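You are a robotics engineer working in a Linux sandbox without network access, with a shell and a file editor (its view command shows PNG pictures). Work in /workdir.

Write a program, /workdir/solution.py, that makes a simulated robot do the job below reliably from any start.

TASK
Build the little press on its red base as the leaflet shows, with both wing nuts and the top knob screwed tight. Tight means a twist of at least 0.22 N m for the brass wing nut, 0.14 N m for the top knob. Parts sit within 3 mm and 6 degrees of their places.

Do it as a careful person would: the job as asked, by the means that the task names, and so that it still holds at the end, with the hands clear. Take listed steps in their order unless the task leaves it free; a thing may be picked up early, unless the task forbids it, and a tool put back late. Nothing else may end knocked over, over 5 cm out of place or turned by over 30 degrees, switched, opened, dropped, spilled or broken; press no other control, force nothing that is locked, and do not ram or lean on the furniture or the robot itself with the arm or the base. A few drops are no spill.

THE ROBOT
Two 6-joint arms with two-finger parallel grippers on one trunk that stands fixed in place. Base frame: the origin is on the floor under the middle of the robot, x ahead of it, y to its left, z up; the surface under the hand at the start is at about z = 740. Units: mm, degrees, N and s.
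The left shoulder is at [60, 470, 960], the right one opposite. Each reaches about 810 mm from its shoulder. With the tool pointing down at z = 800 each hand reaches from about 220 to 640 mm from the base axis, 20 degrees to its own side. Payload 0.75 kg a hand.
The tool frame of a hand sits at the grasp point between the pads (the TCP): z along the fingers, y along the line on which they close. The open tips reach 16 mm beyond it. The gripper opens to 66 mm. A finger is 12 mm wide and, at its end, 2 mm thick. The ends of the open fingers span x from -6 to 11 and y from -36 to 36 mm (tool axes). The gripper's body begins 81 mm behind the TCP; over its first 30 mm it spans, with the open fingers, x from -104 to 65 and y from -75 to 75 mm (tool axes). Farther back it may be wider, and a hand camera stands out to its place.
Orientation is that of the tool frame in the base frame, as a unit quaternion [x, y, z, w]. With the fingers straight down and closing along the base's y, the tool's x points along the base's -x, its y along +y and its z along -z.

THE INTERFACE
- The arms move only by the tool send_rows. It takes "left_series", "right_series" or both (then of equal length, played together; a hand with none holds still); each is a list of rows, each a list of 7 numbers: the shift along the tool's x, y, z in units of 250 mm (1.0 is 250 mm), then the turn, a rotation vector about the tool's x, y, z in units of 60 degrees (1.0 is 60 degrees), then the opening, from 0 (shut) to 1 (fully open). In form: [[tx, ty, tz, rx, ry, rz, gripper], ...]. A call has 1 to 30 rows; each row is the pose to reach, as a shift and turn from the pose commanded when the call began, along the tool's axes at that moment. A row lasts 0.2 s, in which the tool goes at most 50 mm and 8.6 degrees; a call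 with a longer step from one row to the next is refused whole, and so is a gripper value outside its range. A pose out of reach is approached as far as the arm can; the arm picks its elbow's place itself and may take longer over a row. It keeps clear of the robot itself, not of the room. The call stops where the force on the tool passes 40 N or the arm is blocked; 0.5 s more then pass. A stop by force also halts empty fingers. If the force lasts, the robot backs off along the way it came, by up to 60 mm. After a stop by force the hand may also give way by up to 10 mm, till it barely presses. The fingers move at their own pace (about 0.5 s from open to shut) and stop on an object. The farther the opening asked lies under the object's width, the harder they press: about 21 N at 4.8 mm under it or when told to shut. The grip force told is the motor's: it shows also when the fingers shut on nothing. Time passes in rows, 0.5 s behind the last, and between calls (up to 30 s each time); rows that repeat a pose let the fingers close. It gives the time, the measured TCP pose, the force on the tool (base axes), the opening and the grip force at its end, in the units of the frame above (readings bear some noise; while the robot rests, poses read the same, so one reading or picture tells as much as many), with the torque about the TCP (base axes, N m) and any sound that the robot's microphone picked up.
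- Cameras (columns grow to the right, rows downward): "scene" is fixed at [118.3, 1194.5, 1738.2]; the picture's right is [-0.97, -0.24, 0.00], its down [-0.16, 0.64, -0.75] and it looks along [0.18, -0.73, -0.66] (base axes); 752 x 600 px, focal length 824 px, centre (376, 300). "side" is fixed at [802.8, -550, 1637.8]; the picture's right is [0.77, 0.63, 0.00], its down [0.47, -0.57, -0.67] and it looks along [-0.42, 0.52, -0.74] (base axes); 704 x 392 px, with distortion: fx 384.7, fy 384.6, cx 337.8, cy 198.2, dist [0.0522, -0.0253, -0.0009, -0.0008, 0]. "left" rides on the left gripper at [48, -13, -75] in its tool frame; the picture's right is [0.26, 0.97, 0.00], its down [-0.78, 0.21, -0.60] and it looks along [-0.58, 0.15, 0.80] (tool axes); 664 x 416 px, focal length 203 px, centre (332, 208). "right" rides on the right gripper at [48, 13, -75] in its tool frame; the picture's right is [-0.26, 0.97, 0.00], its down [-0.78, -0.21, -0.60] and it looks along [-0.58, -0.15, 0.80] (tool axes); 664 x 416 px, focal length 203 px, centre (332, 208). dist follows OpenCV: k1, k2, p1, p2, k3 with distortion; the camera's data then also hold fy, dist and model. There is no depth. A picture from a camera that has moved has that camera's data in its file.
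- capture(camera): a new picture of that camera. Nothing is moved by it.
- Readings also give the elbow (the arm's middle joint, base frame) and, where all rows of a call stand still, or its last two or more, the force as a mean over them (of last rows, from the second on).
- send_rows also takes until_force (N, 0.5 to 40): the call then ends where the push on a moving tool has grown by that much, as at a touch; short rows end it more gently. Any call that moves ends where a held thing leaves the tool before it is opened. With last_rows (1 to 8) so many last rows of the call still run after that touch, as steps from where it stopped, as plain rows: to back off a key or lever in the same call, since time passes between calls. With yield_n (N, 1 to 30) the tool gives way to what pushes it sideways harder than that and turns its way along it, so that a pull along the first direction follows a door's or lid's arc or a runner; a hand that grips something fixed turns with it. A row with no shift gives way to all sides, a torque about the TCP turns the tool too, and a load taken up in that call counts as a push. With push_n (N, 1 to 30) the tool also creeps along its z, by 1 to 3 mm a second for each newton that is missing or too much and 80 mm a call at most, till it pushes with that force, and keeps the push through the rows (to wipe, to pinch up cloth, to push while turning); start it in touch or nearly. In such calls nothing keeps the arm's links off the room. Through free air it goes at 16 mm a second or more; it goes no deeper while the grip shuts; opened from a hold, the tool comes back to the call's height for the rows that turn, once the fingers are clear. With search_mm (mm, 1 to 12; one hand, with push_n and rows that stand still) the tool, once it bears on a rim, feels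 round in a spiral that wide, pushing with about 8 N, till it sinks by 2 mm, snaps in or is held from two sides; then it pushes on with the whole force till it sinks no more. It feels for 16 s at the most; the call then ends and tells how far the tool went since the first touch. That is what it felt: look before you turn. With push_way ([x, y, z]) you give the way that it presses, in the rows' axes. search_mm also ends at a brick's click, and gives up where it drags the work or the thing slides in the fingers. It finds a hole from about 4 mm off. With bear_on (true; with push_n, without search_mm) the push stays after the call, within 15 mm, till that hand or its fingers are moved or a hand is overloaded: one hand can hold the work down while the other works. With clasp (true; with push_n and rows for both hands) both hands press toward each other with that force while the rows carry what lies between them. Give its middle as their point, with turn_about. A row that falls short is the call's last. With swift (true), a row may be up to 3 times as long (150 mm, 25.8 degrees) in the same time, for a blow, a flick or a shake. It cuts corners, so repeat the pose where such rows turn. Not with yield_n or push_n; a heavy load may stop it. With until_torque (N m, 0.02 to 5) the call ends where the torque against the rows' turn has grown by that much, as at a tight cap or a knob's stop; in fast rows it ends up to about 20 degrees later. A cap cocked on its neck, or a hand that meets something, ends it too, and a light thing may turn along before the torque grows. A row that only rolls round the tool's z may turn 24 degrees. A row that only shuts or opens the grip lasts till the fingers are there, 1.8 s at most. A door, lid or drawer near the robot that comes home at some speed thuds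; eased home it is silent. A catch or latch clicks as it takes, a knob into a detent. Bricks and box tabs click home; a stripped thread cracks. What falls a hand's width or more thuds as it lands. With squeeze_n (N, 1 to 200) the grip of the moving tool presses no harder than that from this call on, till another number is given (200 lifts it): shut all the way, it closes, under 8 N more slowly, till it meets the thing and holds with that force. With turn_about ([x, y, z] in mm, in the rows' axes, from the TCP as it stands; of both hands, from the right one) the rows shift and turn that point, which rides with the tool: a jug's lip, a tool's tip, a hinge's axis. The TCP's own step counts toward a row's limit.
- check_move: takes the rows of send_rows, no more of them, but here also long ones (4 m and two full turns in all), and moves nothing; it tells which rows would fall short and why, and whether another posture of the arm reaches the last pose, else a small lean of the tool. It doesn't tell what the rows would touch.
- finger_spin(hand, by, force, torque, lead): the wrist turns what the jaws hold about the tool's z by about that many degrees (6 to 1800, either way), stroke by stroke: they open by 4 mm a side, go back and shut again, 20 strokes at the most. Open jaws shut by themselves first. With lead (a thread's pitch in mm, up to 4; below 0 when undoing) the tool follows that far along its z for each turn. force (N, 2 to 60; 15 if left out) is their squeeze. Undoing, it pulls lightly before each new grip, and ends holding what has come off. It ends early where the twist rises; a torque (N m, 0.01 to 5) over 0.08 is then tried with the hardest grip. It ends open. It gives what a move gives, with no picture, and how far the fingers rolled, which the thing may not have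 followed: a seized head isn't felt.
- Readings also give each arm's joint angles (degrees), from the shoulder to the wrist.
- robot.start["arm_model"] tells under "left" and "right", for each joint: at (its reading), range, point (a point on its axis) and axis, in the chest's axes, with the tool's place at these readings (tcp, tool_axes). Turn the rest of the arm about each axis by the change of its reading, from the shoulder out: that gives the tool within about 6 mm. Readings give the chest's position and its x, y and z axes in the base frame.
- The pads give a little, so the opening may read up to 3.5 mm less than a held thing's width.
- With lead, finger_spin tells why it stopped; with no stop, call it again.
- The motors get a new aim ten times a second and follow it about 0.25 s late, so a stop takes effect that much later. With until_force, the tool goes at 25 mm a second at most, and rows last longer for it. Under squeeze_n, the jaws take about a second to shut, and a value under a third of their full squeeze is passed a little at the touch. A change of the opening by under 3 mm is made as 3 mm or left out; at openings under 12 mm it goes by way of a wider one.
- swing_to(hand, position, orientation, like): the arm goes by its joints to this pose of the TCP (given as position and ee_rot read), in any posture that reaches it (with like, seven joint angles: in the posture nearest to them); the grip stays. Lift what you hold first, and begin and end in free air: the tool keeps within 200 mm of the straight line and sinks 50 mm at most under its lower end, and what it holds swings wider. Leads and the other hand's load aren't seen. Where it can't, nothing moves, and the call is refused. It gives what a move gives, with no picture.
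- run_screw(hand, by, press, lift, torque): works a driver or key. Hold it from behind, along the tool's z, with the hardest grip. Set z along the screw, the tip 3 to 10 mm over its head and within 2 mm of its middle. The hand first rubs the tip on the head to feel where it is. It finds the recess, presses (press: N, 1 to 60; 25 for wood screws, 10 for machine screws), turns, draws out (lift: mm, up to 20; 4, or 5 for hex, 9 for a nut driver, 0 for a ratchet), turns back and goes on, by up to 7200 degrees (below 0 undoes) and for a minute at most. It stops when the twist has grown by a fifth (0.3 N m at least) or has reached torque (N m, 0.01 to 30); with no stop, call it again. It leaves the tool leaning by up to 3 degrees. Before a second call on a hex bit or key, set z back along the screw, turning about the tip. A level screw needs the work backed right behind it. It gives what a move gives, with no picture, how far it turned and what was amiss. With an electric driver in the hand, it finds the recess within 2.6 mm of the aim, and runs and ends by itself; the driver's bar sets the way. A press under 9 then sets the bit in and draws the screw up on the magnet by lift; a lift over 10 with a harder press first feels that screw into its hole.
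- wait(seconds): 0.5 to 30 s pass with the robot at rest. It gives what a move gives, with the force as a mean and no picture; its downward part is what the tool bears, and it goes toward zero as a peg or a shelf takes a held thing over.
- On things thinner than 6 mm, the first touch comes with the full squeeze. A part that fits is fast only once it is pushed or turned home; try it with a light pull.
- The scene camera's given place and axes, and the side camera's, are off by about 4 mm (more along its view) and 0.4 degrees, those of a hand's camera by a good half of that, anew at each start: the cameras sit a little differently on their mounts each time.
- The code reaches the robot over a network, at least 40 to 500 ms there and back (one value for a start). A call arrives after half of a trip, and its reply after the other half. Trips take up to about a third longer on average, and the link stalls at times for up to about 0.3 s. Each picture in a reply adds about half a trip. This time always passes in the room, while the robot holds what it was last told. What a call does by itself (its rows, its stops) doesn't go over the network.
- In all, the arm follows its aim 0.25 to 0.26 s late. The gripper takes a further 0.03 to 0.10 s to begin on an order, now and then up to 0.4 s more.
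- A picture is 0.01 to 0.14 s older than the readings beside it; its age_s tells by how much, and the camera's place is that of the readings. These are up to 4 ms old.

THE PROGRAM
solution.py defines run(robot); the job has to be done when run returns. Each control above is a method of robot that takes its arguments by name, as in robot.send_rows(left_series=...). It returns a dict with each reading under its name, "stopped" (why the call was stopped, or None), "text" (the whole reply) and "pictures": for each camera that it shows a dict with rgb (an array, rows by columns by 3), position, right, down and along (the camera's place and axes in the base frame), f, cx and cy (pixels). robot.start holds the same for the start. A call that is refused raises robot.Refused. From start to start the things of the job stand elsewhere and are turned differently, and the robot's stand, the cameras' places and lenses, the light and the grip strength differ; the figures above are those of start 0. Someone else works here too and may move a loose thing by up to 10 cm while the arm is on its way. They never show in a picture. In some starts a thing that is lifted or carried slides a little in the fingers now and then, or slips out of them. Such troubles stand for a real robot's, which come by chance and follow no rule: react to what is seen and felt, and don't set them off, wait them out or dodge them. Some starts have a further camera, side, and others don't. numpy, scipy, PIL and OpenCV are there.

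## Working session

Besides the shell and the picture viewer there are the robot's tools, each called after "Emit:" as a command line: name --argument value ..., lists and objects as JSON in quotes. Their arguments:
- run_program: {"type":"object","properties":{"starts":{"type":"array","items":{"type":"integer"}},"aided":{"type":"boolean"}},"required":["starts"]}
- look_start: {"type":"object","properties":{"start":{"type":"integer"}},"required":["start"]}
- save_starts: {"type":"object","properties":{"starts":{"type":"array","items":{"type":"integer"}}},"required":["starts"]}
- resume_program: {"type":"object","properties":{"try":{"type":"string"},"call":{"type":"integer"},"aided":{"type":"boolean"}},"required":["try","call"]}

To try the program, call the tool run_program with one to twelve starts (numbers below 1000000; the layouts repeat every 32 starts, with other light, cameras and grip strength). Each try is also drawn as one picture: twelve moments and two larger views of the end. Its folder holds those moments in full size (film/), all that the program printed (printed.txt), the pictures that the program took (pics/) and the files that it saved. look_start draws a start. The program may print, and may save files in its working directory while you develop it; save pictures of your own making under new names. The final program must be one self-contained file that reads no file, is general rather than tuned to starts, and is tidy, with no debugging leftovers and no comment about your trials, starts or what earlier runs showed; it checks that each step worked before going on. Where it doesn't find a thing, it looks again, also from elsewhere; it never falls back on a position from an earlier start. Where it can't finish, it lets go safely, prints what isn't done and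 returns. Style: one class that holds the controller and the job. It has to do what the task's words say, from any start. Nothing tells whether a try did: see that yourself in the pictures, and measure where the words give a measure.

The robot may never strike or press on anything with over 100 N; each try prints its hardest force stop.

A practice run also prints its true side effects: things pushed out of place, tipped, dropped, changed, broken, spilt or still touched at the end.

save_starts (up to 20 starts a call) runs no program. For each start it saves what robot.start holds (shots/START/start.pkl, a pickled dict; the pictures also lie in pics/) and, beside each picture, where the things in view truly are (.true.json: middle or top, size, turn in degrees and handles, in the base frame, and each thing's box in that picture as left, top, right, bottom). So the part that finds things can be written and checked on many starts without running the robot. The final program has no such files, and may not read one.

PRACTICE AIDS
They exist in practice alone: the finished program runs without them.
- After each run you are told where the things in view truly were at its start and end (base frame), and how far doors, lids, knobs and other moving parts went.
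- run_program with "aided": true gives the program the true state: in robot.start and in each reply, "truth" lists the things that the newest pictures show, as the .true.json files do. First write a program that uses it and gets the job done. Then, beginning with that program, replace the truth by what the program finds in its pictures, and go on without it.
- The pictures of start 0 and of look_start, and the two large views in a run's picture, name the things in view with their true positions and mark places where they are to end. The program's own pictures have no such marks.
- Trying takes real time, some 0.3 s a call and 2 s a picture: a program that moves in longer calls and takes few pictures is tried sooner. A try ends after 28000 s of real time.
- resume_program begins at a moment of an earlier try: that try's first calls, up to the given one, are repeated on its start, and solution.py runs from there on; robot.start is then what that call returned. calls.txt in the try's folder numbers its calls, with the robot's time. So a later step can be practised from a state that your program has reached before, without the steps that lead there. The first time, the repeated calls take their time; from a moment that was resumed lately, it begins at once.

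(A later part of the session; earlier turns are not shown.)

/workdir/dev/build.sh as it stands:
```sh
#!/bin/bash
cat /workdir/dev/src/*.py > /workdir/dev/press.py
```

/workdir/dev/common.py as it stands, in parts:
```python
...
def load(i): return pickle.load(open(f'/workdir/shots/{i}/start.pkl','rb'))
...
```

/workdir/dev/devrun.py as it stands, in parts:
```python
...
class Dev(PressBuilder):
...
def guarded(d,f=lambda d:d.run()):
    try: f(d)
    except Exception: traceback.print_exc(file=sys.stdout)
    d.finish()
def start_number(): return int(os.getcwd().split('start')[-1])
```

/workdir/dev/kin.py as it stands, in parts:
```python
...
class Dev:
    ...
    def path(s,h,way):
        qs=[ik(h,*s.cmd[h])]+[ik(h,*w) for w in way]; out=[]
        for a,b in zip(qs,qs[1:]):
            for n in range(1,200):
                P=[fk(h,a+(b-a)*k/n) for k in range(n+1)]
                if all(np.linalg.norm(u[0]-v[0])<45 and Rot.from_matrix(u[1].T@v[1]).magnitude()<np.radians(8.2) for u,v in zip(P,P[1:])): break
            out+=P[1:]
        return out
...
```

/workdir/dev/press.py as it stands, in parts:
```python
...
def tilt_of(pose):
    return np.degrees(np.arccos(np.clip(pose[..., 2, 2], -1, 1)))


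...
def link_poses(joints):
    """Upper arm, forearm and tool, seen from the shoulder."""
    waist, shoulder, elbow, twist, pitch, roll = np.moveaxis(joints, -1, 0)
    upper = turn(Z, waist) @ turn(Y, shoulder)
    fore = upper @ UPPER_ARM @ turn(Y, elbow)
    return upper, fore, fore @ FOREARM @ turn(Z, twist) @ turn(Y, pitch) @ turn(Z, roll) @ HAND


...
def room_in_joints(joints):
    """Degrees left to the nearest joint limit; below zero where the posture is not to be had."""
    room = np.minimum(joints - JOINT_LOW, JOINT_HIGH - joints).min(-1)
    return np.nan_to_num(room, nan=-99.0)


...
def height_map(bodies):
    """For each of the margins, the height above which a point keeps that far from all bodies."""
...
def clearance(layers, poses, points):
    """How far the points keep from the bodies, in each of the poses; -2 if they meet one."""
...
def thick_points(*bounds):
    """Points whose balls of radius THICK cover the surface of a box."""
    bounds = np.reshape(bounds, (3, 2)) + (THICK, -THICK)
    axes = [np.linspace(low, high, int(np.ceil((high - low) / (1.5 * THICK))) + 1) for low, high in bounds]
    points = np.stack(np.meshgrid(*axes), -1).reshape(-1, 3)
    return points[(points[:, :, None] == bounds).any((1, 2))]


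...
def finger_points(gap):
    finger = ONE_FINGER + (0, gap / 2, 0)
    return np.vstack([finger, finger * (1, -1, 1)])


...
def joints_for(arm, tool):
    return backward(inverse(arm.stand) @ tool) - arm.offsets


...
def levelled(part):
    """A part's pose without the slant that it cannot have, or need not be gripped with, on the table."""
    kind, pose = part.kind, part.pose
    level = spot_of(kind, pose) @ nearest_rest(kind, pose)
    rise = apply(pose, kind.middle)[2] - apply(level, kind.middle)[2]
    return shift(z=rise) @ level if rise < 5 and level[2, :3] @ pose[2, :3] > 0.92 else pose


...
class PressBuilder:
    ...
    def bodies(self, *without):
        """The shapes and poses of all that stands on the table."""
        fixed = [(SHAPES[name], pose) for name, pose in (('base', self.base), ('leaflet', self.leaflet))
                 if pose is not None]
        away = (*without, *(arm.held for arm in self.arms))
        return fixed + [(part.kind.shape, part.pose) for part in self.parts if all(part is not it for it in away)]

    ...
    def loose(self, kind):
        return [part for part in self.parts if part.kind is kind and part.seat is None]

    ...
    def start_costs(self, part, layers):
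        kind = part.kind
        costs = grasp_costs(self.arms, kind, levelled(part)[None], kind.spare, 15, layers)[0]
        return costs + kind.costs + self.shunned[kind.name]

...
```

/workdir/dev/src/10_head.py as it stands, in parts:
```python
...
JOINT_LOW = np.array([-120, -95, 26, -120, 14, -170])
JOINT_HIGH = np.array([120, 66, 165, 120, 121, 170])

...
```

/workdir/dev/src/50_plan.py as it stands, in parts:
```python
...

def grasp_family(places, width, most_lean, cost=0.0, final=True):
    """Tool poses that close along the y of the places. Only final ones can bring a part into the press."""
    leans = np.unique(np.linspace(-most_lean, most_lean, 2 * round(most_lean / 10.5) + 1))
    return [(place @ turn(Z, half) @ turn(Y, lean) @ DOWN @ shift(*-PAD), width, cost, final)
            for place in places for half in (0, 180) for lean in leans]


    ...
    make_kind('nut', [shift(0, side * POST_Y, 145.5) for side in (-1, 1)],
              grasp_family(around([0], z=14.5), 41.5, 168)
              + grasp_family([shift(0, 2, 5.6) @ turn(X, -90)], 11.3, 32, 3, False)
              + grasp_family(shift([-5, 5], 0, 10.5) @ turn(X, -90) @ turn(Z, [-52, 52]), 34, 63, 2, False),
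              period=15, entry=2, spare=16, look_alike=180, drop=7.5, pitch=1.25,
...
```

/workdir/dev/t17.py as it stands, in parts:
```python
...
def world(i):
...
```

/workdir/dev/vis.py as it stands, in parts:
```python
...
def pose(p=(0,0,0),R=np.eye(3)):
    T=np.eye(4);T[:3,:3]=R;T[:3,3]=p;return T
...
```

View /workdir/view/a.png

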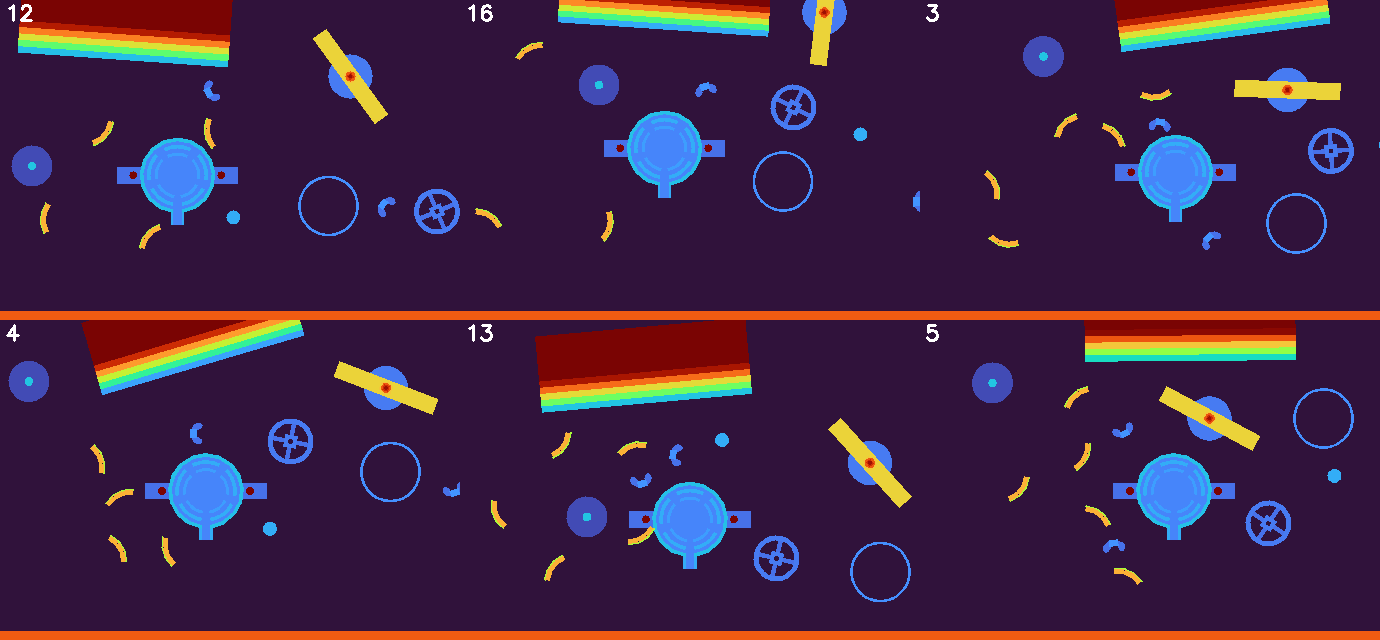

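```bash
cd /workdir/dev; cat > t36.py <<'E'
from t17 import *
m=load(0)['arm_model']['left']; print(m['range'],m['at'],m['axis'])
d=world(12); p=max(d.loose(KINDS['nut']),key=lambda p:p.pose[0,3]); k=p.kind
print('alone',d.start_costs(p,height_map(d.bodies(*d.parts))).min())
print('no leaflet',d.start_costs(p,height_map(d.bodies(*d.parts)[:1])).min())
layers=height_map(d.bodies(*d.parts))
for arm in d.arms:
    T=levelled(p)@k.grasps; j=joints_for(arm,T); room=room_in_joints(j); ok=(room>-12)&(180-tilt_of(T)<80)
    for g in np.flatnonzero(ok):
        _,fore,tool=arm.stand@np.array(link_poses(j[g][None]))
        print(arm.side[0],int(k.widths[g]),round(180-tilt_of(T[g])),round(room[g]),j[g].round().astype(int).tolist(),'fing',int(clearance(layers,tool,finger_points(k.widths[g]+16))[0]),'body',[int(clearance(layers,tool,thick_points(*b))[0]-10) for b in ((-48, 23, -79, 79, -105, -72),(13, 69, -30, 30, -99, -64),(-114, -38, -26, 26, -138, -88),(-40, 36, -36, 36, -235, -110))],'fore',int(clearance(layers,fore,FOREARM_BODY)[0]-10))
E
python3 t36.py
```

```text
[[-175.0, 175.0], [-104.0, 70.0], [0.0, 0.0], [2.0, 178.0], [-175.0, 175.0], [-105.0, 126.0], [-175.0, 175.0]] [37.86, -2.99, 0.0, 79.68, 0.05, 104.12, 37.77] [[0.0, 0.0, -1.0], [0.6137, 0.7895, 0.0], [0.0, 0.0, 0.0], [0.6137, 0.7895, 0.0], [-0.7683, 0.5972, -0.2302], [0.6139, 0.7894, -0.0009], [0.0117, -0.008, 0.9999]]
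alone 8.050250178073725
no leaflet 8.050250178073725
l 41 78 -6 [-29, 72, 60, -124, 42, 141] fing 4 body [-12, -12, 22, 6] fore 6
l 41 68 -2 [-29, 68, 60, -108, 33, 125] fing 8 body [-2, -12, 22, 6] fore 2
l 41 57 0 [-30, 66, 55, -79, 27, 97] fing 8 body [12, 4, 22, 22] fore -4
l 41 46 -2 [-32, 68, 46, -45, 32, 63] fing 8 body [22, 16, 22, 22] fore -2
l 41 36 -9 [-33, 75, 26, -23, 49, 40] fing 8 body [22, 16, 22, 22] fore 4
l 41 36 -7 [-33, 73, 32, -24, 46, -137] fing 8 body [22, 22, 12, 22] fore 6
l 41 46 -1 [-31, 67, 48, -47, 31, -114] fing 8 body [6, 22, 2, 22] fore -4
l 41 57 -1 [-30, 67, 57, -81, 27, -81] fing 8 body [-12, 22, -12, 12] fore -4
l 41 67 -3 [-29, 69, 60, -109, 33, -53] fing 8 body [-12, 22, -12, 6] fore 2
l 41 78 -7 [-28, 73, 59, -125, 43, -38] fing -2 body [-12, 22, -12, -2] fore 0
l 34 63 -7 [-43, 63, 68, 127, 20, -137] fing 8 body [6, -12, 22, 12] fore 12
l 34 52 0 [-42, 62, 62, 71, 14, -81] fing 8 body [16, -12, 22, 22] fore 8
l 34 42 2 [-41, 64, 51, 25, 26, -35] fing 8 body [22, -2, 22, 22] fore 4
l 34 32 -7 [-41, 73, 29, 11, 48, -21] fing 8 body [22, 16, 22, 22] fore 12
l 34 31 -4 [-41, 70, 35, 12, 45, 158] fing 8 body [22, 22, 12, 22] fore 12
l 34 42 2 [-42, 64, 53, 27, 25, 142] fing 8 body [12, 22, -8, 22] fore 2
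l 34 52 0 [-42, 62, 63, 76, 14, 94] fing 8 body [-4, 22, -12, 22] fore 6
l 34 63 -9 [-43, 63, 68, 129, 21, 40] fing 8 body [-12, 22, -12, 2] fore 12
```

```bash
cd /workdir/dev; python3 - <<'E'
p='/workdir/dev/src/50_plan.py'; s=open(p).read()
s=s.replace("""def grasp_family(places, width, most_lean, cost=0.0, final=True):""","""def grasp_family(places, width, most_lean, cost=0.0, final=True, step=10.0):""")
s=s.replace("2 * round(most_lean / 10.5) + 1","2 * round(most_lean / step) + 1")
s=s.replace("41.5, 168)","41.5, 170, step=5)").replace("11.3, 32, 3, False)","11.3, 35, 3, False, 5)").replace("34, 63, 2, False),","34, 60, 2, False, 5),")
open(p,'w').write(s)
p='/workdir/dev/src/10_head.py'; s=open(p).read()
s=s.replace("JOINT_HIGH = np.array([120, 66, 165","JOINT_HIGH = np.array([120, 64.5, 165"); open(p,'w').write(s)
E
./build.sh; (python3 t17.py 0 1 2 3 4 5 6 7 8 9 > a.txt 2>&1 & python3 t17.py 10 11 12 13 14 15 16 17 18 19 > b.txt 2>&1; wait); cat a.txt b.txt | python3 -c "
import sys,re
for l in sys.stdin: print(l[:20],[x for x in l.strip().split('; ') if 'FAIL' in x or ('hoop' not in x and float((re.findall(r' [lr] ([\d.]+)',x) or [0])[0])>10)])"
```

```text
0 [403.  59.] 8s pla ['nut~ r 12.3(0,55)', 'nut~* r 19.9(35,35)']
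1 [406. -46.] 7s pla []
2 [457.  -4.] 9s pla ['stave~* r 11.5(29,29)']
3 [454. -52.] 10s nu ['3 [454. -52.] 10s nut~ r 21.2(25,25)', 'stave~ l 12.5(30,30)', 'stave~ l 21.4(50,50)']
4 [457.  47.] 8s pla ['nut~ l 23.9(50,50)']
5 [457. -49.] 8s pla ['nut~* l 21.4(30,30)']
6 [445.  44.] 7s pla ['nut~ l 11.3(5,60)']
7 [457.  -1.] 11s wh ['7 [457.  -1.] 11s wheel~ r 14.5(40,40)', 'nut~ r 12.6(15,15)']
8 [397. -43.] 8s pla []
9 [406. -46.] 8s pla []
10 [409. -67.] 7s pl []
11 [ 403. -145.] 11s ['stave~* l 11.6(29,29)', 'nut~ r 14.0(20,20)', 'nut~ r 14.1(20,20)']
12 [448. 104.] 8s pl ['nut~ l 25.2(35,35)']
13 [400.  -1.] 7s pl ['nut~ l 20.7(35,35)']
14 [514.   2.] 8s pl ['stave* l 10.6(48,48)', 'stave~* l 12.6(29,29)', 'beam~* r 16.4(32,32)']
15 [ 415. -151.] 9s  ['stave~ l 12.2(40,40)', 'nut~ r 12.7(5,5)', 'nut~* r 17.1(15,15)']
16 [502.  50.] 6s nu ['16 [502.  50.] 6s nut~ r 33.3(45,30)', 'beam~* r 19.4(52,52)']
17 [406.  62.] 8s pl ['nut~ r 15.6(20,20)']
18 [451.  -1.] 7s pl ['stave~* l 11.5(29,29)']
19 [412.  47.] 10s p ['nut~ r 14.4(0,0)', 'nut~* l 18.5(35,35)']
```

```bash
cd /workdir; cat > solution.py <<'E'
import sys; sys.path.insert(0,'/workdir/dev')
from devrun import *
def run(robot):
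    n=start_number(); press.MOST_SETBACKS=5
    if n in (9,11): press.TIGHT.update(nut=.8,knob=.5)
    guarded(Dev(robot,truth_hints=True,limit=950,skip=('plate','stave','hoop') if n in (6,7,9,11) else ()))
E
```

```text
(no output)
```

Emit:
run_program --starts '[1,2,4,5,8,10,6,7,9,11]' --aided true

```text
start 1: the program ran to its end; ended at 956 s after 480 calls; force stops 0; side effects: none; picture: runs/022_start1/film.png
truly, at the start (base frame, mm): drain plate middle [543.0, 2.0, 753.0], turned -65.0 degrees; stave panel middle [290.0, 186.0, 780.0], turned -3.0 degrees; stave panel middle [335.0, 225.0, 780.0], turned 180.0 degrees; stave panel middle [436.0, 312.0, 780.0], turned -37.0 degrees; stave panel middle [439.0, 188.0, 780.0], turned -10.0 degrees; stave panel middle [337.0, 85.0, 780.0], turned 75.0 degrees; press hoop middle [321.0, -324.0, 748.0], turned 99.0 degrees; press beam middle [614.0, -388.0, 797.0], turned -91.0 degrees; hand wheel middle [263.0, -67.0, 746.0], turned 77.0 degrees; brass wing nut middle [502.0, -254.0, 749.0], turned -24.0 degrees; brass wing nut middle [328.0, -202.0, 749.0], turned 31.0 degrees; top knob middle [501.0, -313.0, 751.0], turned -118.0 degrees
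truly, at the end (base frame, mm): drain plate middle [411.0, -50.0, 767.0], turned -95.0 degrees; stave panel middle [425.0, -96.0, 794.0], turned -72.0 degrees; stave panel middle [458.0, -49.0, 794.0], turned 0.0 degrees; stave panel middle [372.0, -79.0, 794.0], turned -144.0 degrees; stave panel middle [516.0, -59.0, 749.0], turned -86.0 degrees; stave panel middle [424.0, -4.0, 794.0], turned 73.0 degrees; press hoop middle [321.0, -324.0, 748.0], turned 99.0 degrees; press beam middle [614.0, -388.0, 797.0], turned -91.0 degrees; hand wheel middle [263.0, -67.0, 746.0], turned 77.0 degrees; brass wing nut middle [502.0, -254.0, 749.0], turned -24.0 degrees; brass wing nut middle [328.0, -202.0, 749.0], turned 31.0 degrees; top knob middle [501.0, -313.0, 751.0], turned -118.0 degrees
 816s   base error [-0.9 -1.  -0.5  0.   0.   0. ]
420 819s   fit stave q0.38 w73 [430.2 -107.7 772.1 y-72 t0] moved [-0.2 -0.4  0.1 -0.1  0.1  0. ] true [428 -98 812] y-72 t2 z[771 853]
420 819s   in hand [ 2.1 -0.3  0.  -1.6 -1.4 -0.7]
420 819s   base error [-0.7 -1.  -0.2  0.1  0.  -0.1]
422 823s   settle (-1.2 0.8 0.7|4) (-0.2 0.3 0.0|3) [-0.3  0.1 -0.1] elbow 92
426 827s   lower (-0.4 0.3 12.3|4) (1.1 -0.5 10.2|4) (0.6 -1.0 8.4|4) (0.7 -0.9 8.3|8) [-0.   0.3 -0.1]
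427 831s   wiggle sank 5.9
430 834s   lower (-1.7 1.0 1.6|4) (-1.2 1.6 0.6|6) (-1.1 1.5 0.5|9) [ 0.1  0.5 -0.2]
432 838s   gap 24 -> 24.1 force 0.0
434 839s   base error [-1.1 -0.7  0.1 -0.  -0.1  0.1]
434 839s   fit stave q0.39 w90 [429.7 -105.9 753.9 y-71 t1] moved [-0.2 -0.2 -0.3  0.6 -0.7  1.2] true [425 -96 794] y-72 t0 z[754 834]
434 839s   seat off [-0.3  0.1 -0.3]
434 839s  ADVANCE stave
stave: no grasp can be found for it
434 839s  > withdraw 
436 847s  > take_stock 
456 888s   fixed views dropped 1
456 888s   SURVEY 0 [438, 440, 442, 444, 447, 449, 451, 453, 455]
456 888s  stock cpu 10 12 parts; leaflet [691.0 11.7 741.8 y-3 t1]
456 888s     new stave [519.1 -26.6 746.3 y-93 t87] true [516 -59 749] y-86 t86 z[737 761]
456 888s  ADVANCE stave
456 888s  > pick_up stave right cost 17.6 seat None lean 48 38 w57 [519.1 -26.6 746.3 y-93 t87] -> [560.0 -178.0 740.0 y90 t0] cpu 1
458 905s   fit stave q0.23 w140 [519.0 -28.0 745.8 y-96 t88] moved [ 0.6 -0.2  1.4  0.6  0.7 -0. ] true [516 -59 749] y-86 t86 z[737 761]
458 905s   !! pick_up it is not where it was
stave: it is not where it was
458 905s  > withdraw 
460 914s  > take_stock 
480 954s   fixed views dropped 1
480 954s   SURVEY 0 [462, 464, 466, 468, 471, 473, 475, 477, 479]
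480 954s  stock cpu 11 12 parts; leaflet [690.5 11.6 742.3 y-3 t0]
480 954s     new stave [519.2 -26.7 746.2 y-95 t87] true [516 -59 749] y-86 t86 z[737 761]
Traceback (most recent call last):
  File "/workdir/dev/devrun.py", line 140, in guarded
    try: f(d)
         ~^^^
  File "/workdir/dev/devrun.py", line 139, in <lambda>
    def guarded(d,f=lambda d:d.run()):
                             ~~~~~^^
  File "/workdir/dev/press.py", line 1673, in run
    self.build()
    ~~~~~~~~~~^^
  File "/workdir/dev/press.py", line 1664, in build
    self.advance(kind)
    ~~~~~~~~~~~~^^^^^^
  File "/workdir/dev/devrun.py", line 133, in advance
    if s.robot.t>s.limit: raise TimeoutError
                          ^^^^^^^^^^^^^^^^^^
TimeoutError
480 954s  cpu 132 s, 259 MB

start 2: the program ran to its end; ended at 732 s after 421 calls; force stops 0; side effects: none; picture: runs/022_start2/film.png
truly, at the start (base frame, mm): drain plate middle [536.0, 360.0, 753.0], turned -14.0 degrees; stave panel middle [598.0, 115.0, 780.0], turned -53.0 degrees; stave panel middle [514.0, 226.0, 780.0], turned -134.0 degrees; stave panel middle [434.0, 336.0, 780.0], turned 130.0 degrees; stave panel middle [584.0, -65.0, 780.0], turned 66.0 degrees; stave panel middle [306.0, 382.0, 780.0], turned 40.0 degrees; press hoop middle [364.0, -329.0, 748.0], turned -100.0 degrees; press beam middle [706.0, -339.0, 797.0], turned 37.0 degrees; hand wheel middle [530.0, -299.0, 746.0], turned -98.0 degrees; brass wing nut middle [328.0, 107.0, 749.0], turned 127.0 degrees; brass wing nut middle [479.0, -216.0, 749.0], turned 11.0 degrees; top knob middle [480.0, -405.0, 751.0], turned -171.0 degrees
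truly, at the end (base frame, mm): drain plate middle [461.0, 0.0, 767.0], turned -45.0 degrees; stave panel middle [365.0, 68.0, 749.0], turned 95.0 degrees; stave panel middle [475.0, -46.0, 794.0], turned -71.0 degrees; stave panel middle [508.0, -1.0, 794.0], turned 0.0 degrees; stave panel middle [422.0, 29.0, 794.0], turned 145.0 degrees; stave panel middle [475.0, 46.0, 794.0], turned 71.0 degrees; press hoop middle [364.0, -329.0, 748.0], turned -100.0 degrees; press beam middle [706.0, -339.0, 797.0], turned 37.0 degrees; hand wheel middle [530.0, -299.0, 746.0], turned -98.0 degrees; brass wing nut middle [328.0, 107.0, 749.0], turned 127.0 degrees; brass wing nut middle [479.0, -216.0, 749.0], turned 11.0 degrees; top knob middle [480.0, -405.0, 751.0], turned -171.0 degrees
] moved [-0.  -1.2 -0.3 -0.8  0.1 -0.1] true [ 556 -143  799] y83 t0 z[759 839]
300 488s   in hand [ 0.5  0.  -0.3  0.4 -0.1  0.1]
300 488s  < pick_up True
300 488s  > fit_in 
302 494s   fit stave q0.43 w136 [415.7 26.6 782.1 y144 t1] moved [ 1.1  0.6 -4.9  0.2 -0.7 -0. ] true [420  31 823] y144 t1 z[783 863]
302 494s   in hand [ 1.6  0.2  4.4 -0.3  0.1  0.2]
302 494s   base error [-0.5  0.1  0.2 -0.1 -0.   0. ]
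304 496s   fit stave q0.45 w140 [416.7 20.9 769.0 y144 t0] moved [ 0.3  0.1  1.  -0.  -0.2 -0. ] true [421  26 809] y144 t0 z[769 849]
304 496s   in hand [ 1.7  0.2  3.4 -0.5  0.1  0.3]
304 496s   base error [-0.7  0.4 -0.1 -0.  -0.1  0.1]
306 499s   settle (1.1 -0.7 0.6|-1) (0.4 -0.2 0.6|-1) [-0.3 -0.1 -0.1] elbow 39
315 508s   lower (-0.4 -1.0 9.8|-1) (-0.2 -1.0 9.7|-2) (1.1 1.2 9.5|0) (0.3 1.2 7.5|0) (-0.4 -0.5 2.5|-1) (-0.3 -0.7 0.1|2) (-0.2 -0.3 0.3|2) (0.1 0.7 0.5|3) (1.6 2.0 0.1|7) [-1.2  0.3  0. ]
317 510s   gap 24 -> 23.9 force 0.0
319 511s   base error [-0.7  0.5  0.  -0.1 -0.1  0.1]
319 511s   fit stave q0.41 w157 [417.6 23.4 754.6 y144 t0] moved [-0.3  0.2  0.7 -0.   0.2  0.2] true [422  29 794] y145 t0 z[754 834]
319 511s   seat off [ 0.2 -0.3  0.7]
319 511s  ADVANCE stave
stave: no grasp can be found for it
319 511s  > withdraw 
321 519s  > take_stock 
341 556s   SURVEY 0 [323, 325, 327, 329, 332, 334, 336, 338, 340, 341]
341 556s  stock cpu 7 12 parts; leaflet [705.1 24.3 743.0 y-4 t0]
341 556s  ADVANCE stave
stave: no grasp can be found for it
341 556s  > withdraw 
341 556s  > take_stock 
361 600s   SURVEY 0 [343, 345, 347, 349, 352, 354, 356, 358, 360, 361]
361 600s  stock cpu 6 12 parts; leaflet [704.8 24.3 743.1 y-4 t0]
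361 600s  ADVANCE stave
stave: no grasp can be found for it
361 600s  > withdraw 
361 600s  > take_stock 
381 643s   SURVEY 0 [363, 365, 367, 369, 372, 374, 376, 378, 380, 381]
381 643s  stock cpu 7 12 parts; leaflet [705.1 24.5 743.1 y-4 t0]
381 643s  ADVANCE stave
stave: no grasp can be found for it
381 643s  > withdraw 
381 643s  > take_stock 
401 688s   SURVEY 0 [383, 385, 387, 389, 392, 394, 396, 398, 400, 401]
401 688s  stock cpu 7 12 parts; leaflet [705.0 23.9 743.2 y-4 t0]
401 688s  ADVANCE stave
stave: no grasp can be found for it
401 688s  > withdraw 
401 688s  > take_stock 
421 731s   SURVEY 0 [403, 405, 407, 409, 412, 414, 416, 418, 420, 421]
421 731s  stock cpu 6 12 parts; leaflet [705.0 24.2 743.0 y-4 t0]
421 731s  > withdraw 
Not done: stave, hoop, beam, nut, wheel, knob
421 731s  cpu 111 s, 258 MB

start 4: the program ran to its end; ended at 1095 s after 593 calls; force stops 0; side effects: press panel4 on the floor; picture: runs/022_start4/film.png
truly, at the start (base frame, mm): drain plate middle [676.0, 401.0, 753.0], turned 159.0 degrees; stave panel middle [343.0, 220.0, 780.0], turned -59.0 degrees; stave panel middle [521.0, 259.0, 780.0], turned -71.0 degrees; stave panel middle [448.0, 221.0, 780.0], turned 27.0 degrees; stave panel middle [458.0, 532.0, 780.0], turned -120.0 degrees; stave panel middle [335.0, 126.0, 780.0], turned 107.0 degrees; press hoop middle [495.0, -322.0, 748.0], turned 9.0 degrees; press beam middle [663.0, -313.0, 797.0], turned -111.0 degrees; hand wheel middle [556.0, -122.0, 746.0], turned 169.0 degrees; brass wing nut middle [572.0, 66.0, 749.0], turned -2.0 degrees; brass wing nut middle [459.0, -449.0, 749.0], turned 109.0 degrees; top knob middle [381.0, -81.0, 751.0], turned -172.0 degrees
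truly, at the end (base frame, mm): drain plate middle [460.0, 50.0, 767.0], turned 114.0 degrees; stave panel middle [474.0, 95.0, 794.0], turned 71.0 degrees; stave panel middle [478.0, -9.0, 794.0], turned -72.0 degrees; stave panel middle [485.0, 45.0, 780.0], turned 19.0 degrees; stave panel middle [441.0, 76.0, 788.0], turned 87.0 degrees; press hoop middle [495.0, -322.0, 748.0], turned 9.0 degrees; press beam middle [663.0, -313.0, 797.0], turned -111.0 degrees; hand wheel middle [556.0, -122.0, 746.0], turned 169.0 degrees; brass wing nut middle [309.0, -112.0, 749.0], turned -70.0 degrees; brass wing nut middle [459.0, -449.0, 749.0], turned 109.0 degrees; top knob middle [381.0, -81.0, 751.0], turned -172.0 degrees
0.2]
538 1005s   fit stave q0.48 w84 [479.7 88.0 776.6 y72 t2] moved [ 0.2 -1.2  1.5 -1.  -0.2 -0.1] true [475  94 817] y70 t2 z[776 858]
538 1005s   in hand [ 0.7  0.1  1.2  0.4 17.5  0.4]
538 1005s   base error [-0.   0.3 -0.2  0.  -0.1 -0.1]
540 1008s   fit stave q0.46 w86 [474.0 88.8 772.7 y72 t1] moved [-0.3  0.4  0.3  0.4  0.2 -0.1] true [471  95 813] y71 t3 z[771 854]
540 1008s   in hand [ 0.9  0.1  0.8  0.3 17.   0.4]
540 1008s   base error [-0.1  0.2  0.1  0.  -0.1 -0.1]
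544 1013s   settle (-0.8 -2.3 2.2|5) (0.9 -0.2 0.6|4) (0.6 0.9 -0.9|4) (0.4 0.9 -1.2|4) [-0.1  0.1 -0.1] elbow 76
548 1017s   lower (-0.2 0.3 11.4|4) (-0.2 0.3 7.9|4) (-0.0 -0.0 6.7|5) (0.8 -1.2 6.6|9) [0.1 0.1 0.2]
549 1021s   wiggle sank 1.3
552 1024s   lower (1.2 -2.8 5.4|7) (0.6 -2.3 5.1|7) (0.6 -2.3 5.0|11) [0.2 0.3 0.1]
553 1028s   wiggle sank 1.3
554 1029s   lower (-1.8 -2.8 3.7|14) [-0.5  0.5  0.7]
556 1030s   fit stave q0.46 w85 [476.2 88.0 774.2 y71 t1] moved [ 0.8 -0.8  0.7 -0.6 -0.6  0. ] true [474  93 815] y70 t2 z[774 857]
556 1030s   in hand [ 0.9  0.1  0.3  0.6 17.8  0.6]
556 1030s   base error [-0.1  0.4  0.2  0.  -0.1 -0.1]
558 1033s   fit stave q0.48 w101 [474.9 87.4 774.7 y71 t0] moved [ 0.4 -0.3  1.  -0.2 -0.3 -0. ] true [473  93 815] y70 t2 z[774 856]
558 1033s   in hand [ 1.2  0.1 -0.6  0.8 18.2  0.7]
558 1033s   base error [-0.3  0.3  0.   0.  -0.1 -0.1]
559 1035s   settle (0.7 -0.2 2.2|6) [-0.2  0.8 -0.1] elbow 76
567 1043s   lower (0.5 0.5 13.3|4) (0.3 -0.3 11.2|5) (0.4 -0.5 8.7|5) (0.2 -0.1 6.1|4) (-0.1 -0.2 2.9|4) (-0.8 0.7 1.5|4) (-0.8 0.6 0.1|6) (0.3 -0.5 0.1|10) [-0.2  0.8  0. ]
569 1045s   gap 24 -> 24.1 force 0.0
571 1046s   base error [ 0.1 -0.1  0.1 -0.  -0.  -0. ]
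571 1046s   fit stave q0.47 w91 [476.1 91.8 766.7 y72 t2] moved [ 2.2  2.3 12.6 -0.3 -1.8 -0.3] true [474  95 794] y71 t0 z[754 834]
571 1046s   seat off [-1.5  2.8 12.6]
571 1046s   !! fit_in it does not sit right
stave: it does not sit right
571 1046s  > withdraw 
573 1055s  > take_stock 
593 1094s   SURVEY 0 [575, 577, 579, 581, 584, 586, 588, 590, 592, 593]
593 1094s  stock cpu 22 12 parts; leaflet [701.0 37.8 742.0 y16 t0]
593 1094s     new stave [482.1 90.5 740.1 y-149 t0] true [474  95 794] y71 t0 z[754 834]
593 1094s     new stave [488.4 44.5 740.0 y62 t0] true [485  45 780] y19 t78 z[761 800]
593 1094s     new stave [469.8 46.7 746.3 y45 t90] true [485  45 780] y19 t78 z[761 800]
593 1094s  > withdraw 
Not done: stave, hoop, beam, nut, wheel, knob
593 1094s  cpu 158 s, 305 MB

start 5: the program ran to its end; ended at 998 s after 549 calls; force stops 0; side effects: none; picture: runs/022_start5/film.png
truly, at the start (base frame, mm): drain plate middle [673.0, 314.0, 753.0], turned 46.0 degrees; stave panel middle [647.0, 148.0, 780.0], turned 41.0 degrees; stave panel middle [524.0, 130.0, 780.0], turned -117.0 degrees; stave panel middle [410.0, 101.0, 780.0], turned -37.0 degrees; stave panel middle [459.0, 258.0, 780.0], turned -129.0 degrees; stave panel middle [291.0, 42.0, 780.0], turned -25.0 degrees; press hoop middle [602.0, -348.0, 748.0], turned -34.0 degrees; press beam middle [602.0, -120.0, 797.0], turned 62.0 degrees; hand wheel middle [392.0, -238.0, 746.0], turned 147.0 degrees; brass wing nut middle [347.0, 71.0, 749.0], turned -84.0 degrees; brass wing nut middle [577.0, 52.0, 749.0], turned 115.0 degrees; top knob middle [487.0, -370.0, 751.0], turned 104.0 degrees
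truly, at the end (base frame, mm): stave panel middle [476.0, -4.0, 794.0], turned 72.0 degrees; stave panel middle [443.0, -62.0, 787.0], turned -144.0 degrees; stave panel middle [479.0, -106.0, 794.0], turned -72.0 degrees; stave panel middle [412.0, -84.0, 802.0], turned -145.0 degrees; stave panel middle [508.0, -49.0, 794.0], turned 0.0 degrees; press hoop middle [602.0, -348.0, 748.0], turned -34.0 degrees; press beam middle [602.0, -120.0, 797.0], turned 62.0 degrees; hand wheel middle [392.0, -238.0, 746.0], turned 147.0 degrees; brass wing nut middle [347.0, 71.0, 749.0], turned -84.0 degrees; brass wing nut middle [577.0, 52.0, 749.0], turned 115.0 degrees; top knob middle [487.0, -370.0, 751.0], turned 104.0 degrees
98s   lower (-0.1 -3.9 5.2|13) [-1.2  4.7  0.1]
492 899s   fit stave q0.35 w220 [419.5 -85.6 777.0 y-143 t6] moved [ 2.8 -6.2  0.5 -7.2 -3.   0.4] true [418 -82 820] y-144 t3 z[779 860]
492 899s   in hand [ 0.5 -0.1  4.9 -0.9  7.9  0.1]
492 899s   base error [-0.1 -0.4 -0.3 -0.   0.   0.1]
494 902s   fit stave q0.35 w218 [425.7 -85.4 771.9 y-144 t2] moved [-0.8 -0.5 -0.   0.2  1.   0.6] true [421 -77 815] y-144 t3 z[774 857]
494 902s   in hand [ 1.1  0.   4.2 -1.9  7.3  0.1]
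494 902s   base error [ 0.4  0.  -0.1 -0.  -0.   0.1]
497 906s   settle (1.5 0.9 4.0|7) (1.0 0.2 3.6|7) (0.6 -0.6 3.3|8) [-0.   1.1  0.1] elbow 52
502 911s   lower (0.4 -1.8 15.9|8) (-7.0 -2.0 7.5|3) (-7.3 -2.5 5.8|6) (-7.2 -2.3 5.3|7) (-6.1 -2.9 4.8|9) [-0.8  1.4  0.6]
503 915s   wiggle sank 0.5
504 916s   lower (-4.4 -4.5 4.1|8) [-0.7  2.3  0.4]
505 920s   wiggle sank 0.3
506 922s   lower (-2.2 -5.0 3.7|9) [-0.4  2.8  0.4]
508 923s   fit stave q0.31 w206 [416.1 -87.5 775.3 y-144 t4] moved [ 2.6 -5.8 -1.2 -5.7 -2.4  0.2] true [414 -82 821] y-144 t0 z[781 861]
508 923s   in hand [ 2.4 -0.   7.7 -1.9 13.5 -0.2]
508 923s   base error [-0.3 -0.4 -0.  -0.  -0.   0.1]
510 926s   fit stave q0.33 w207 [421.3 -86.2 771.4 y-144 t1] moved [ 0.1  0.4  0.6  0.7  0.1 -0. ] true [417 -78 816] y-144 t4 z[774 858]
510 926s   in hand [ 2.2 -0.1  6.8 -1.8 12.8 -0.3]
510 926s   base error [ 0.1  0.1  0.1 -0.  -0.   0. ]
512 928s   settle (-0.7 0.5 1.8|5) (-0.4 -0.2 1.8|6) [ 0.2  0.8 -0.1] elbow 61
515 931s   lower (-0.4 -1.2 14.8|8) (-0.7 -2.4 14.5|7) (-1.3 -3.3 13.2|9) [0.5 1.2 0.3]
516 936s   wiggle sank 6.7
521 941s   lower (-5.1 -3.4 6.3|6) (-5.2 -3.2 3.8|6) (-4.6 -3.0 3.7|7) (-3.6 -3.6 3.7|7) (-2.5 -3.7 3.5|9) [-0.5  3.2  0.3]
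522 945s   wiggle sank 1.1
523 946s   lower (-0.5 -4.7 2.5|9) [-0.4  3.8  0.2]
525 948s   gap 24 -> 24.6 force 0.1
527 950s   base error [-0.2  0.1 -0.4 -0.   0.  -0. ]
527 950s   fit stave q0.37 w247 [417.6 -91.4 760.9 y-145 t2] moved [ 7.9  1.4  7.2  1.2  1.3 -1.5] true [412 -84 802] y-145 t0 z[762 842]
527 950s   seat off [-5.6 -5.8  7.2]
527 950s   !! fit_in it does not sit right
stave: it does not sit right
527 950s  > withdraw 
529 959s  > take_stock 
549 997s   SURVEY 0 [531, 533, 535, 537, 540, 542, 544, 546, 548, 549]
549 997s  stock cpu 10 12 parts; leaflet [724.0 -76.6 741.4 y0 t0]
549 997s     new stave [436.7 -51.7 740.0 y-61 t0] true [443 -62 787] y-144 t49 z[754 821]
549 997s  > withdraw 
Not done: stave, hoop, beam, nut, wheel, knob
549 997s  cpu 141 s, 258 MB

start 8: the program ran to its end; ended at 973 s after 540 calls; force stops 0; side effects: none; picture: runs/022_start8/film.png
truly, at the start (base frame, mm): drain plate middle [452.0, 209.0, 753.0], turned -36.0 degrees; stave panel middle [335.0, 102.0, 780.0], turned -67.0 degrees; stave panel middle [445.0, 349.0, 780.0], turned 141.0 degrees; stave panel middle [292.0, 395.0, 780.0], turned -33.0 degrees; stave panel middle [508.0, -12.0, 780.0], turned -99.0 degrees; stave panel middle [571.0, 67.0, 780.0], turned 78.0 degrees; press hoop middle [322.0, -303.0, 748.0], turned -94.0 degrees; press beam middle [582.0, -408.0, 797.0], turned 53.0 degrees; hand wheel middle [351.0, -483.0, 746.0], turned 167.0 degrees; brass wing nut middle [579.0, -147.0, 749.0], turned -113.0 degrees; brass wing nut middle [428.0, -301.0, 749.0], turned 95.0 degrees; top knob middle [279.0, -38.0, 751.0], turned -95.0 degrees
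truly, at the end (base frame, mm): drain plate middle [411.0, -50.0, 767.0], turned -63.0 degrees; stave panel middle [457.0, -50.0, 794.0], turned 0.0 degrees; stave panel middle [371.0, -78.0, 794.0], turned -144.0 degrees; stave panel middle [329.0, -99.0, 764.0], turned 25.0 degrees; stave panel middle [493.0, -192.0, 780.0], turned -90.0 degrees; stave panel middle [424.0, -4.0, 794.0], turned 73.0 degrees; press hoop middle [322.0, -303.0, 748.0], turned -94.0 degrees; press beam middle [582.0, -408.0, 797.0], turned 53.0 degrees; hand wheel middle [351.0, -483.0, 746.0], turned 167.0 degrees; brass wing nut middle [579.0, -147.0, 749.0], turned -113.0 degrees; brass wing nut middle [428.0, -301.0, 749.0], turned 95.0 degrees; top knob middle [279.0, -38.0, 751.0], turned -95.0 degrees; leaflet middle [775.0, 56.0, 873.0], turned -85.0 degrees
ettle  [-0.4 -0.1 -0.3] elbow 51
509 923s   lower (-0.7 1.4 11.5|3) (-0.7 1.5 8.7|2) (-0.7 0.6 5.2|3) (1.0 -1.7 5.3|7) (1.7 -2.7 5.2|9) [0.5 0.3 0. ]
510 927s   wiggle sank 4.7
513 930s   lower (1.5 -0.7 0.4|3) (1.4 -0.6 0.4|6) (1.3 -0.8 0.2|8) [ 0.3  0.  -0.2]
515 933s   gap 24 -> 24.0 force 0.2
517 934s   base error [-0.1  0.3  0.1 -0.  -0.   0. ]
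517 934s   fit stave q0.45 w189 [368.8 -84.7 754.2 y-143 t1] moved [-0.8 -0.7  0.2  0.5  0.   0.6] true [371 -78 794] y-144 t0 z[754 834]
517 934s   seat off [0.3 1.  0.2]
517 934s  ADVANCE stave
517 934s  > pick_up stave right cost 8.0 seat None lean 20 19 w8 [507.0 -21.6 740.1 y-99 t0] -> [490.0 -202.0 740.0 y-90 t0] cpu 1
520 948s   fit stave q0.50 w191 [507.5 -21.0 739.7 y-98 t1] moved [-0.7  0.4 -0.4  0.3 -0.4  0.8] true [508 -12 780] y-99 t0 z[740 820]
520 948s   lies [507.5 -21.0 739.7 y-98 t1]
522 951s   fit stave q0.50 w207 [507.1 -21.0 739.6 y-99 t1] moved [ 0.1 -0.4 -0.1 -0.  -0.1 -0.7] true [508 -12 780] y-99 t0 z[740 820]
525 954s   settle S(0.7 -0.6 7.2) (1.3 0.4 5.9|3) (0.1 -0.6 -1.1|2) [-0.1 -0.3 -0.1] elbow 34
526 956s   gap 0 -> 8.0 force 33.0
528 958s   fit stave q0.43 w160 [508.0 -20.9 758.6 y-99 t1] moved [-0.6  0.7  0.2  0.5  0.4 -0.1] true [508 -12 798] y-100 t1 z[758 839]
528 958s   in hand [-0.9 -0.  -1.   0.7 -1.5  0.2]
528 958s  < pick_up True
528 958s  > relay 
530 962s   fit stave q0.45 w158 [486.7 -203.2 763.0 y-90 t1] moved [-0.1 -0.7  0.3 -0.4  0.2 -0.1] true [ 489 -194  802] y-90 t1 z[761 843]
530 962s   in hand [-0.6 -0.  -1.3  0.4 -1.2  0.4]
536 969s   lower (-0.0 -1.7 1.9|4) (0.4 0.7 1.2|5) (0.9 1.2 0.5|7) (1.0 1.3 0.4|8) (1.2 1.5 0.4|10) [-0.4  0.4  0. ]
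538 972s   gap 28 -> 28.2 force 0.1
540 973s   fit stave q0.51 w187 [490.2 -201.2 740.4 y-90 t0] moved [-0.9  0.2  0.4 -0.4 -0.1 -0.4] true [ 493 -192  780] y-90 t0 z[740 820]
540 973s   lies [490.2 -201.2 740.4 y-90 t0]
Traceback (most recent call last):
  File "/workdir/dev/devrun.py", line 140, in guarded
    try: f(d)
         ~^^^
  File "/workdir/dev/devrun.py", line 139, in <lambda>
    def guarded(d,f=lambda d:d.run()):
                             ~~~~~^^
  File "/workdir/dev/press.py", line 1673, in run
    self.build()
    ~~~~~~~~~~^^
  File "/workdir/dev/press.py", line 1664, in build
    self.advance(kind)
    ~~~~~~~~~~~~^^^^^^
  File "/workdir/dev/devrun.py", line 133, in advance
    if s.robot.t>s.limit: raise TimeoutError
                          ^^^^^^^^^^^^^^^^^^
TimeoutError
540 973s  cpu 116 s, 258 MB

start 10: the program ran to its end; ended at 995 s after 525 calls; force stops 0; side effects: none; picture: runs/022_start10/film.png
truly, at the start (base frame, mm): drain plate middle [448.0, 327.0, 753.0], turned -63.0 degrees; stave panel middle [575.0, 2.0, 780.0], turned 111.0 degrees; stave panel middle [298.0, 235.0, 780.0], turned 116.0 degrees; stave panel middle [293.0, 103.0, 780.0], turned -4.0 degrees; stave panel middle [440.0, 79.0, 780.0], turned -82.0 degrees; stave panel middle [334.0, 12.0, 780.0], turned 97.0 degrees; press hoop middle [284.0, -473.0, 748.0], turned 141.0 degrees; press beam middle [505.0, -506.0, 797.0], turned -118.0 degrees; hand wheel middle [283.0, -259.0, 746.0], turned 18.0 degrees; brass wing nut middle [501.0, -183.0, 749.0], turned 37.0 degrees; brass wing nut middle [292.0, -78.0, 749.0], turned -61.0 degrees; top knob middle [536.0, -324.0, 751.0], turned 79.0 degrees
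truly, at the end (base frame, mm): drain plate middle [410.0, -50.0, 767.0], turned -94.0 degrees; stave panel middle [372.0, -22.0, 794.0], turned 144.0 degrees; stave panel middle [371.0, -78.0, 794.0], turned -145.0 degrees; stave panel middle [457.0, -49.0, 794.0], turned 0.0 degrees; stave panel middle [424.0, -95.0, 794.0], turned -71.0 degrees; stave panel middle [425.0, -5.0, 794.0], turned 74.0 degrees; press hoop middle [411.0, -51.0, 820.0], turned -157.0 degrees; press beam middle [410.0, -50.0, 871.0], turned -90.0 degrees; hand wheel middle [283.0, -259.0, 746.0], turned 18.0 degrees; brass wing nut middle [410.0, -138.0, 905.0], turned -75.0 degrees; brass wing nut middle [410.0, 38.0, 897.0], turned -162.0 degrees; top knob middle [536.0, -324.0, 751.0], turned 79.0 degrees; leaflet middle [781.0, -165.0, 873.0], turned -87.0 degrees
2 [302.4 43.6 740.4 y75 t1] -> [425.1 -127.2 893.0 y-15 t0] cpu 0
494 942s   fit nut q0.65 w135 [303.3 43.1 740.7 y75 t1] moved [-0.3 -1.   0.3 -0.   0.1  0.5] true [289  32 751] y75 t0 z[740 763]
494 942s   lies [303.3 43.1 740.7 y75 t1]
496 945s   fit nut q0.65 w140 [303.5 42.6 740.7 y75 t1] moved [-0.5 -0.3  0.1 -0.5  0.1 -0.6] true [289  32 751] y75 t0 z[740 763]
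499 950s   settle S(1.5 -0.8 6.4) (1.1 -0.7 0.8|3) (0.9 -0.8 0.3|3) [-0.1 -0.   0.1] elbow 58
500 951s   gap 0 -> 40.8 force 32.8
502 953s   fit nut q0.64 w122 [303.2 42.0 755.4 y76 t1] moved [-0.1 -1.3 -0.  -0.4  0.3  1.8] true [288  31 767] y75 t1 z[755 778]
502 953s   in hand [ 0.5  0.  -0.  -0.9  0.1 -1.8]
502 953s  < pick_up True
502 953s  > fit_in 
504 958s   fit nut q0.66 w120 [425.5 -129.4 920.2 y-14 t0] moved [-0.1 -0.8  1.3 -0.3  0.1 -0.9] true [ 410 -140  929] y-15 t1 z[918 941]
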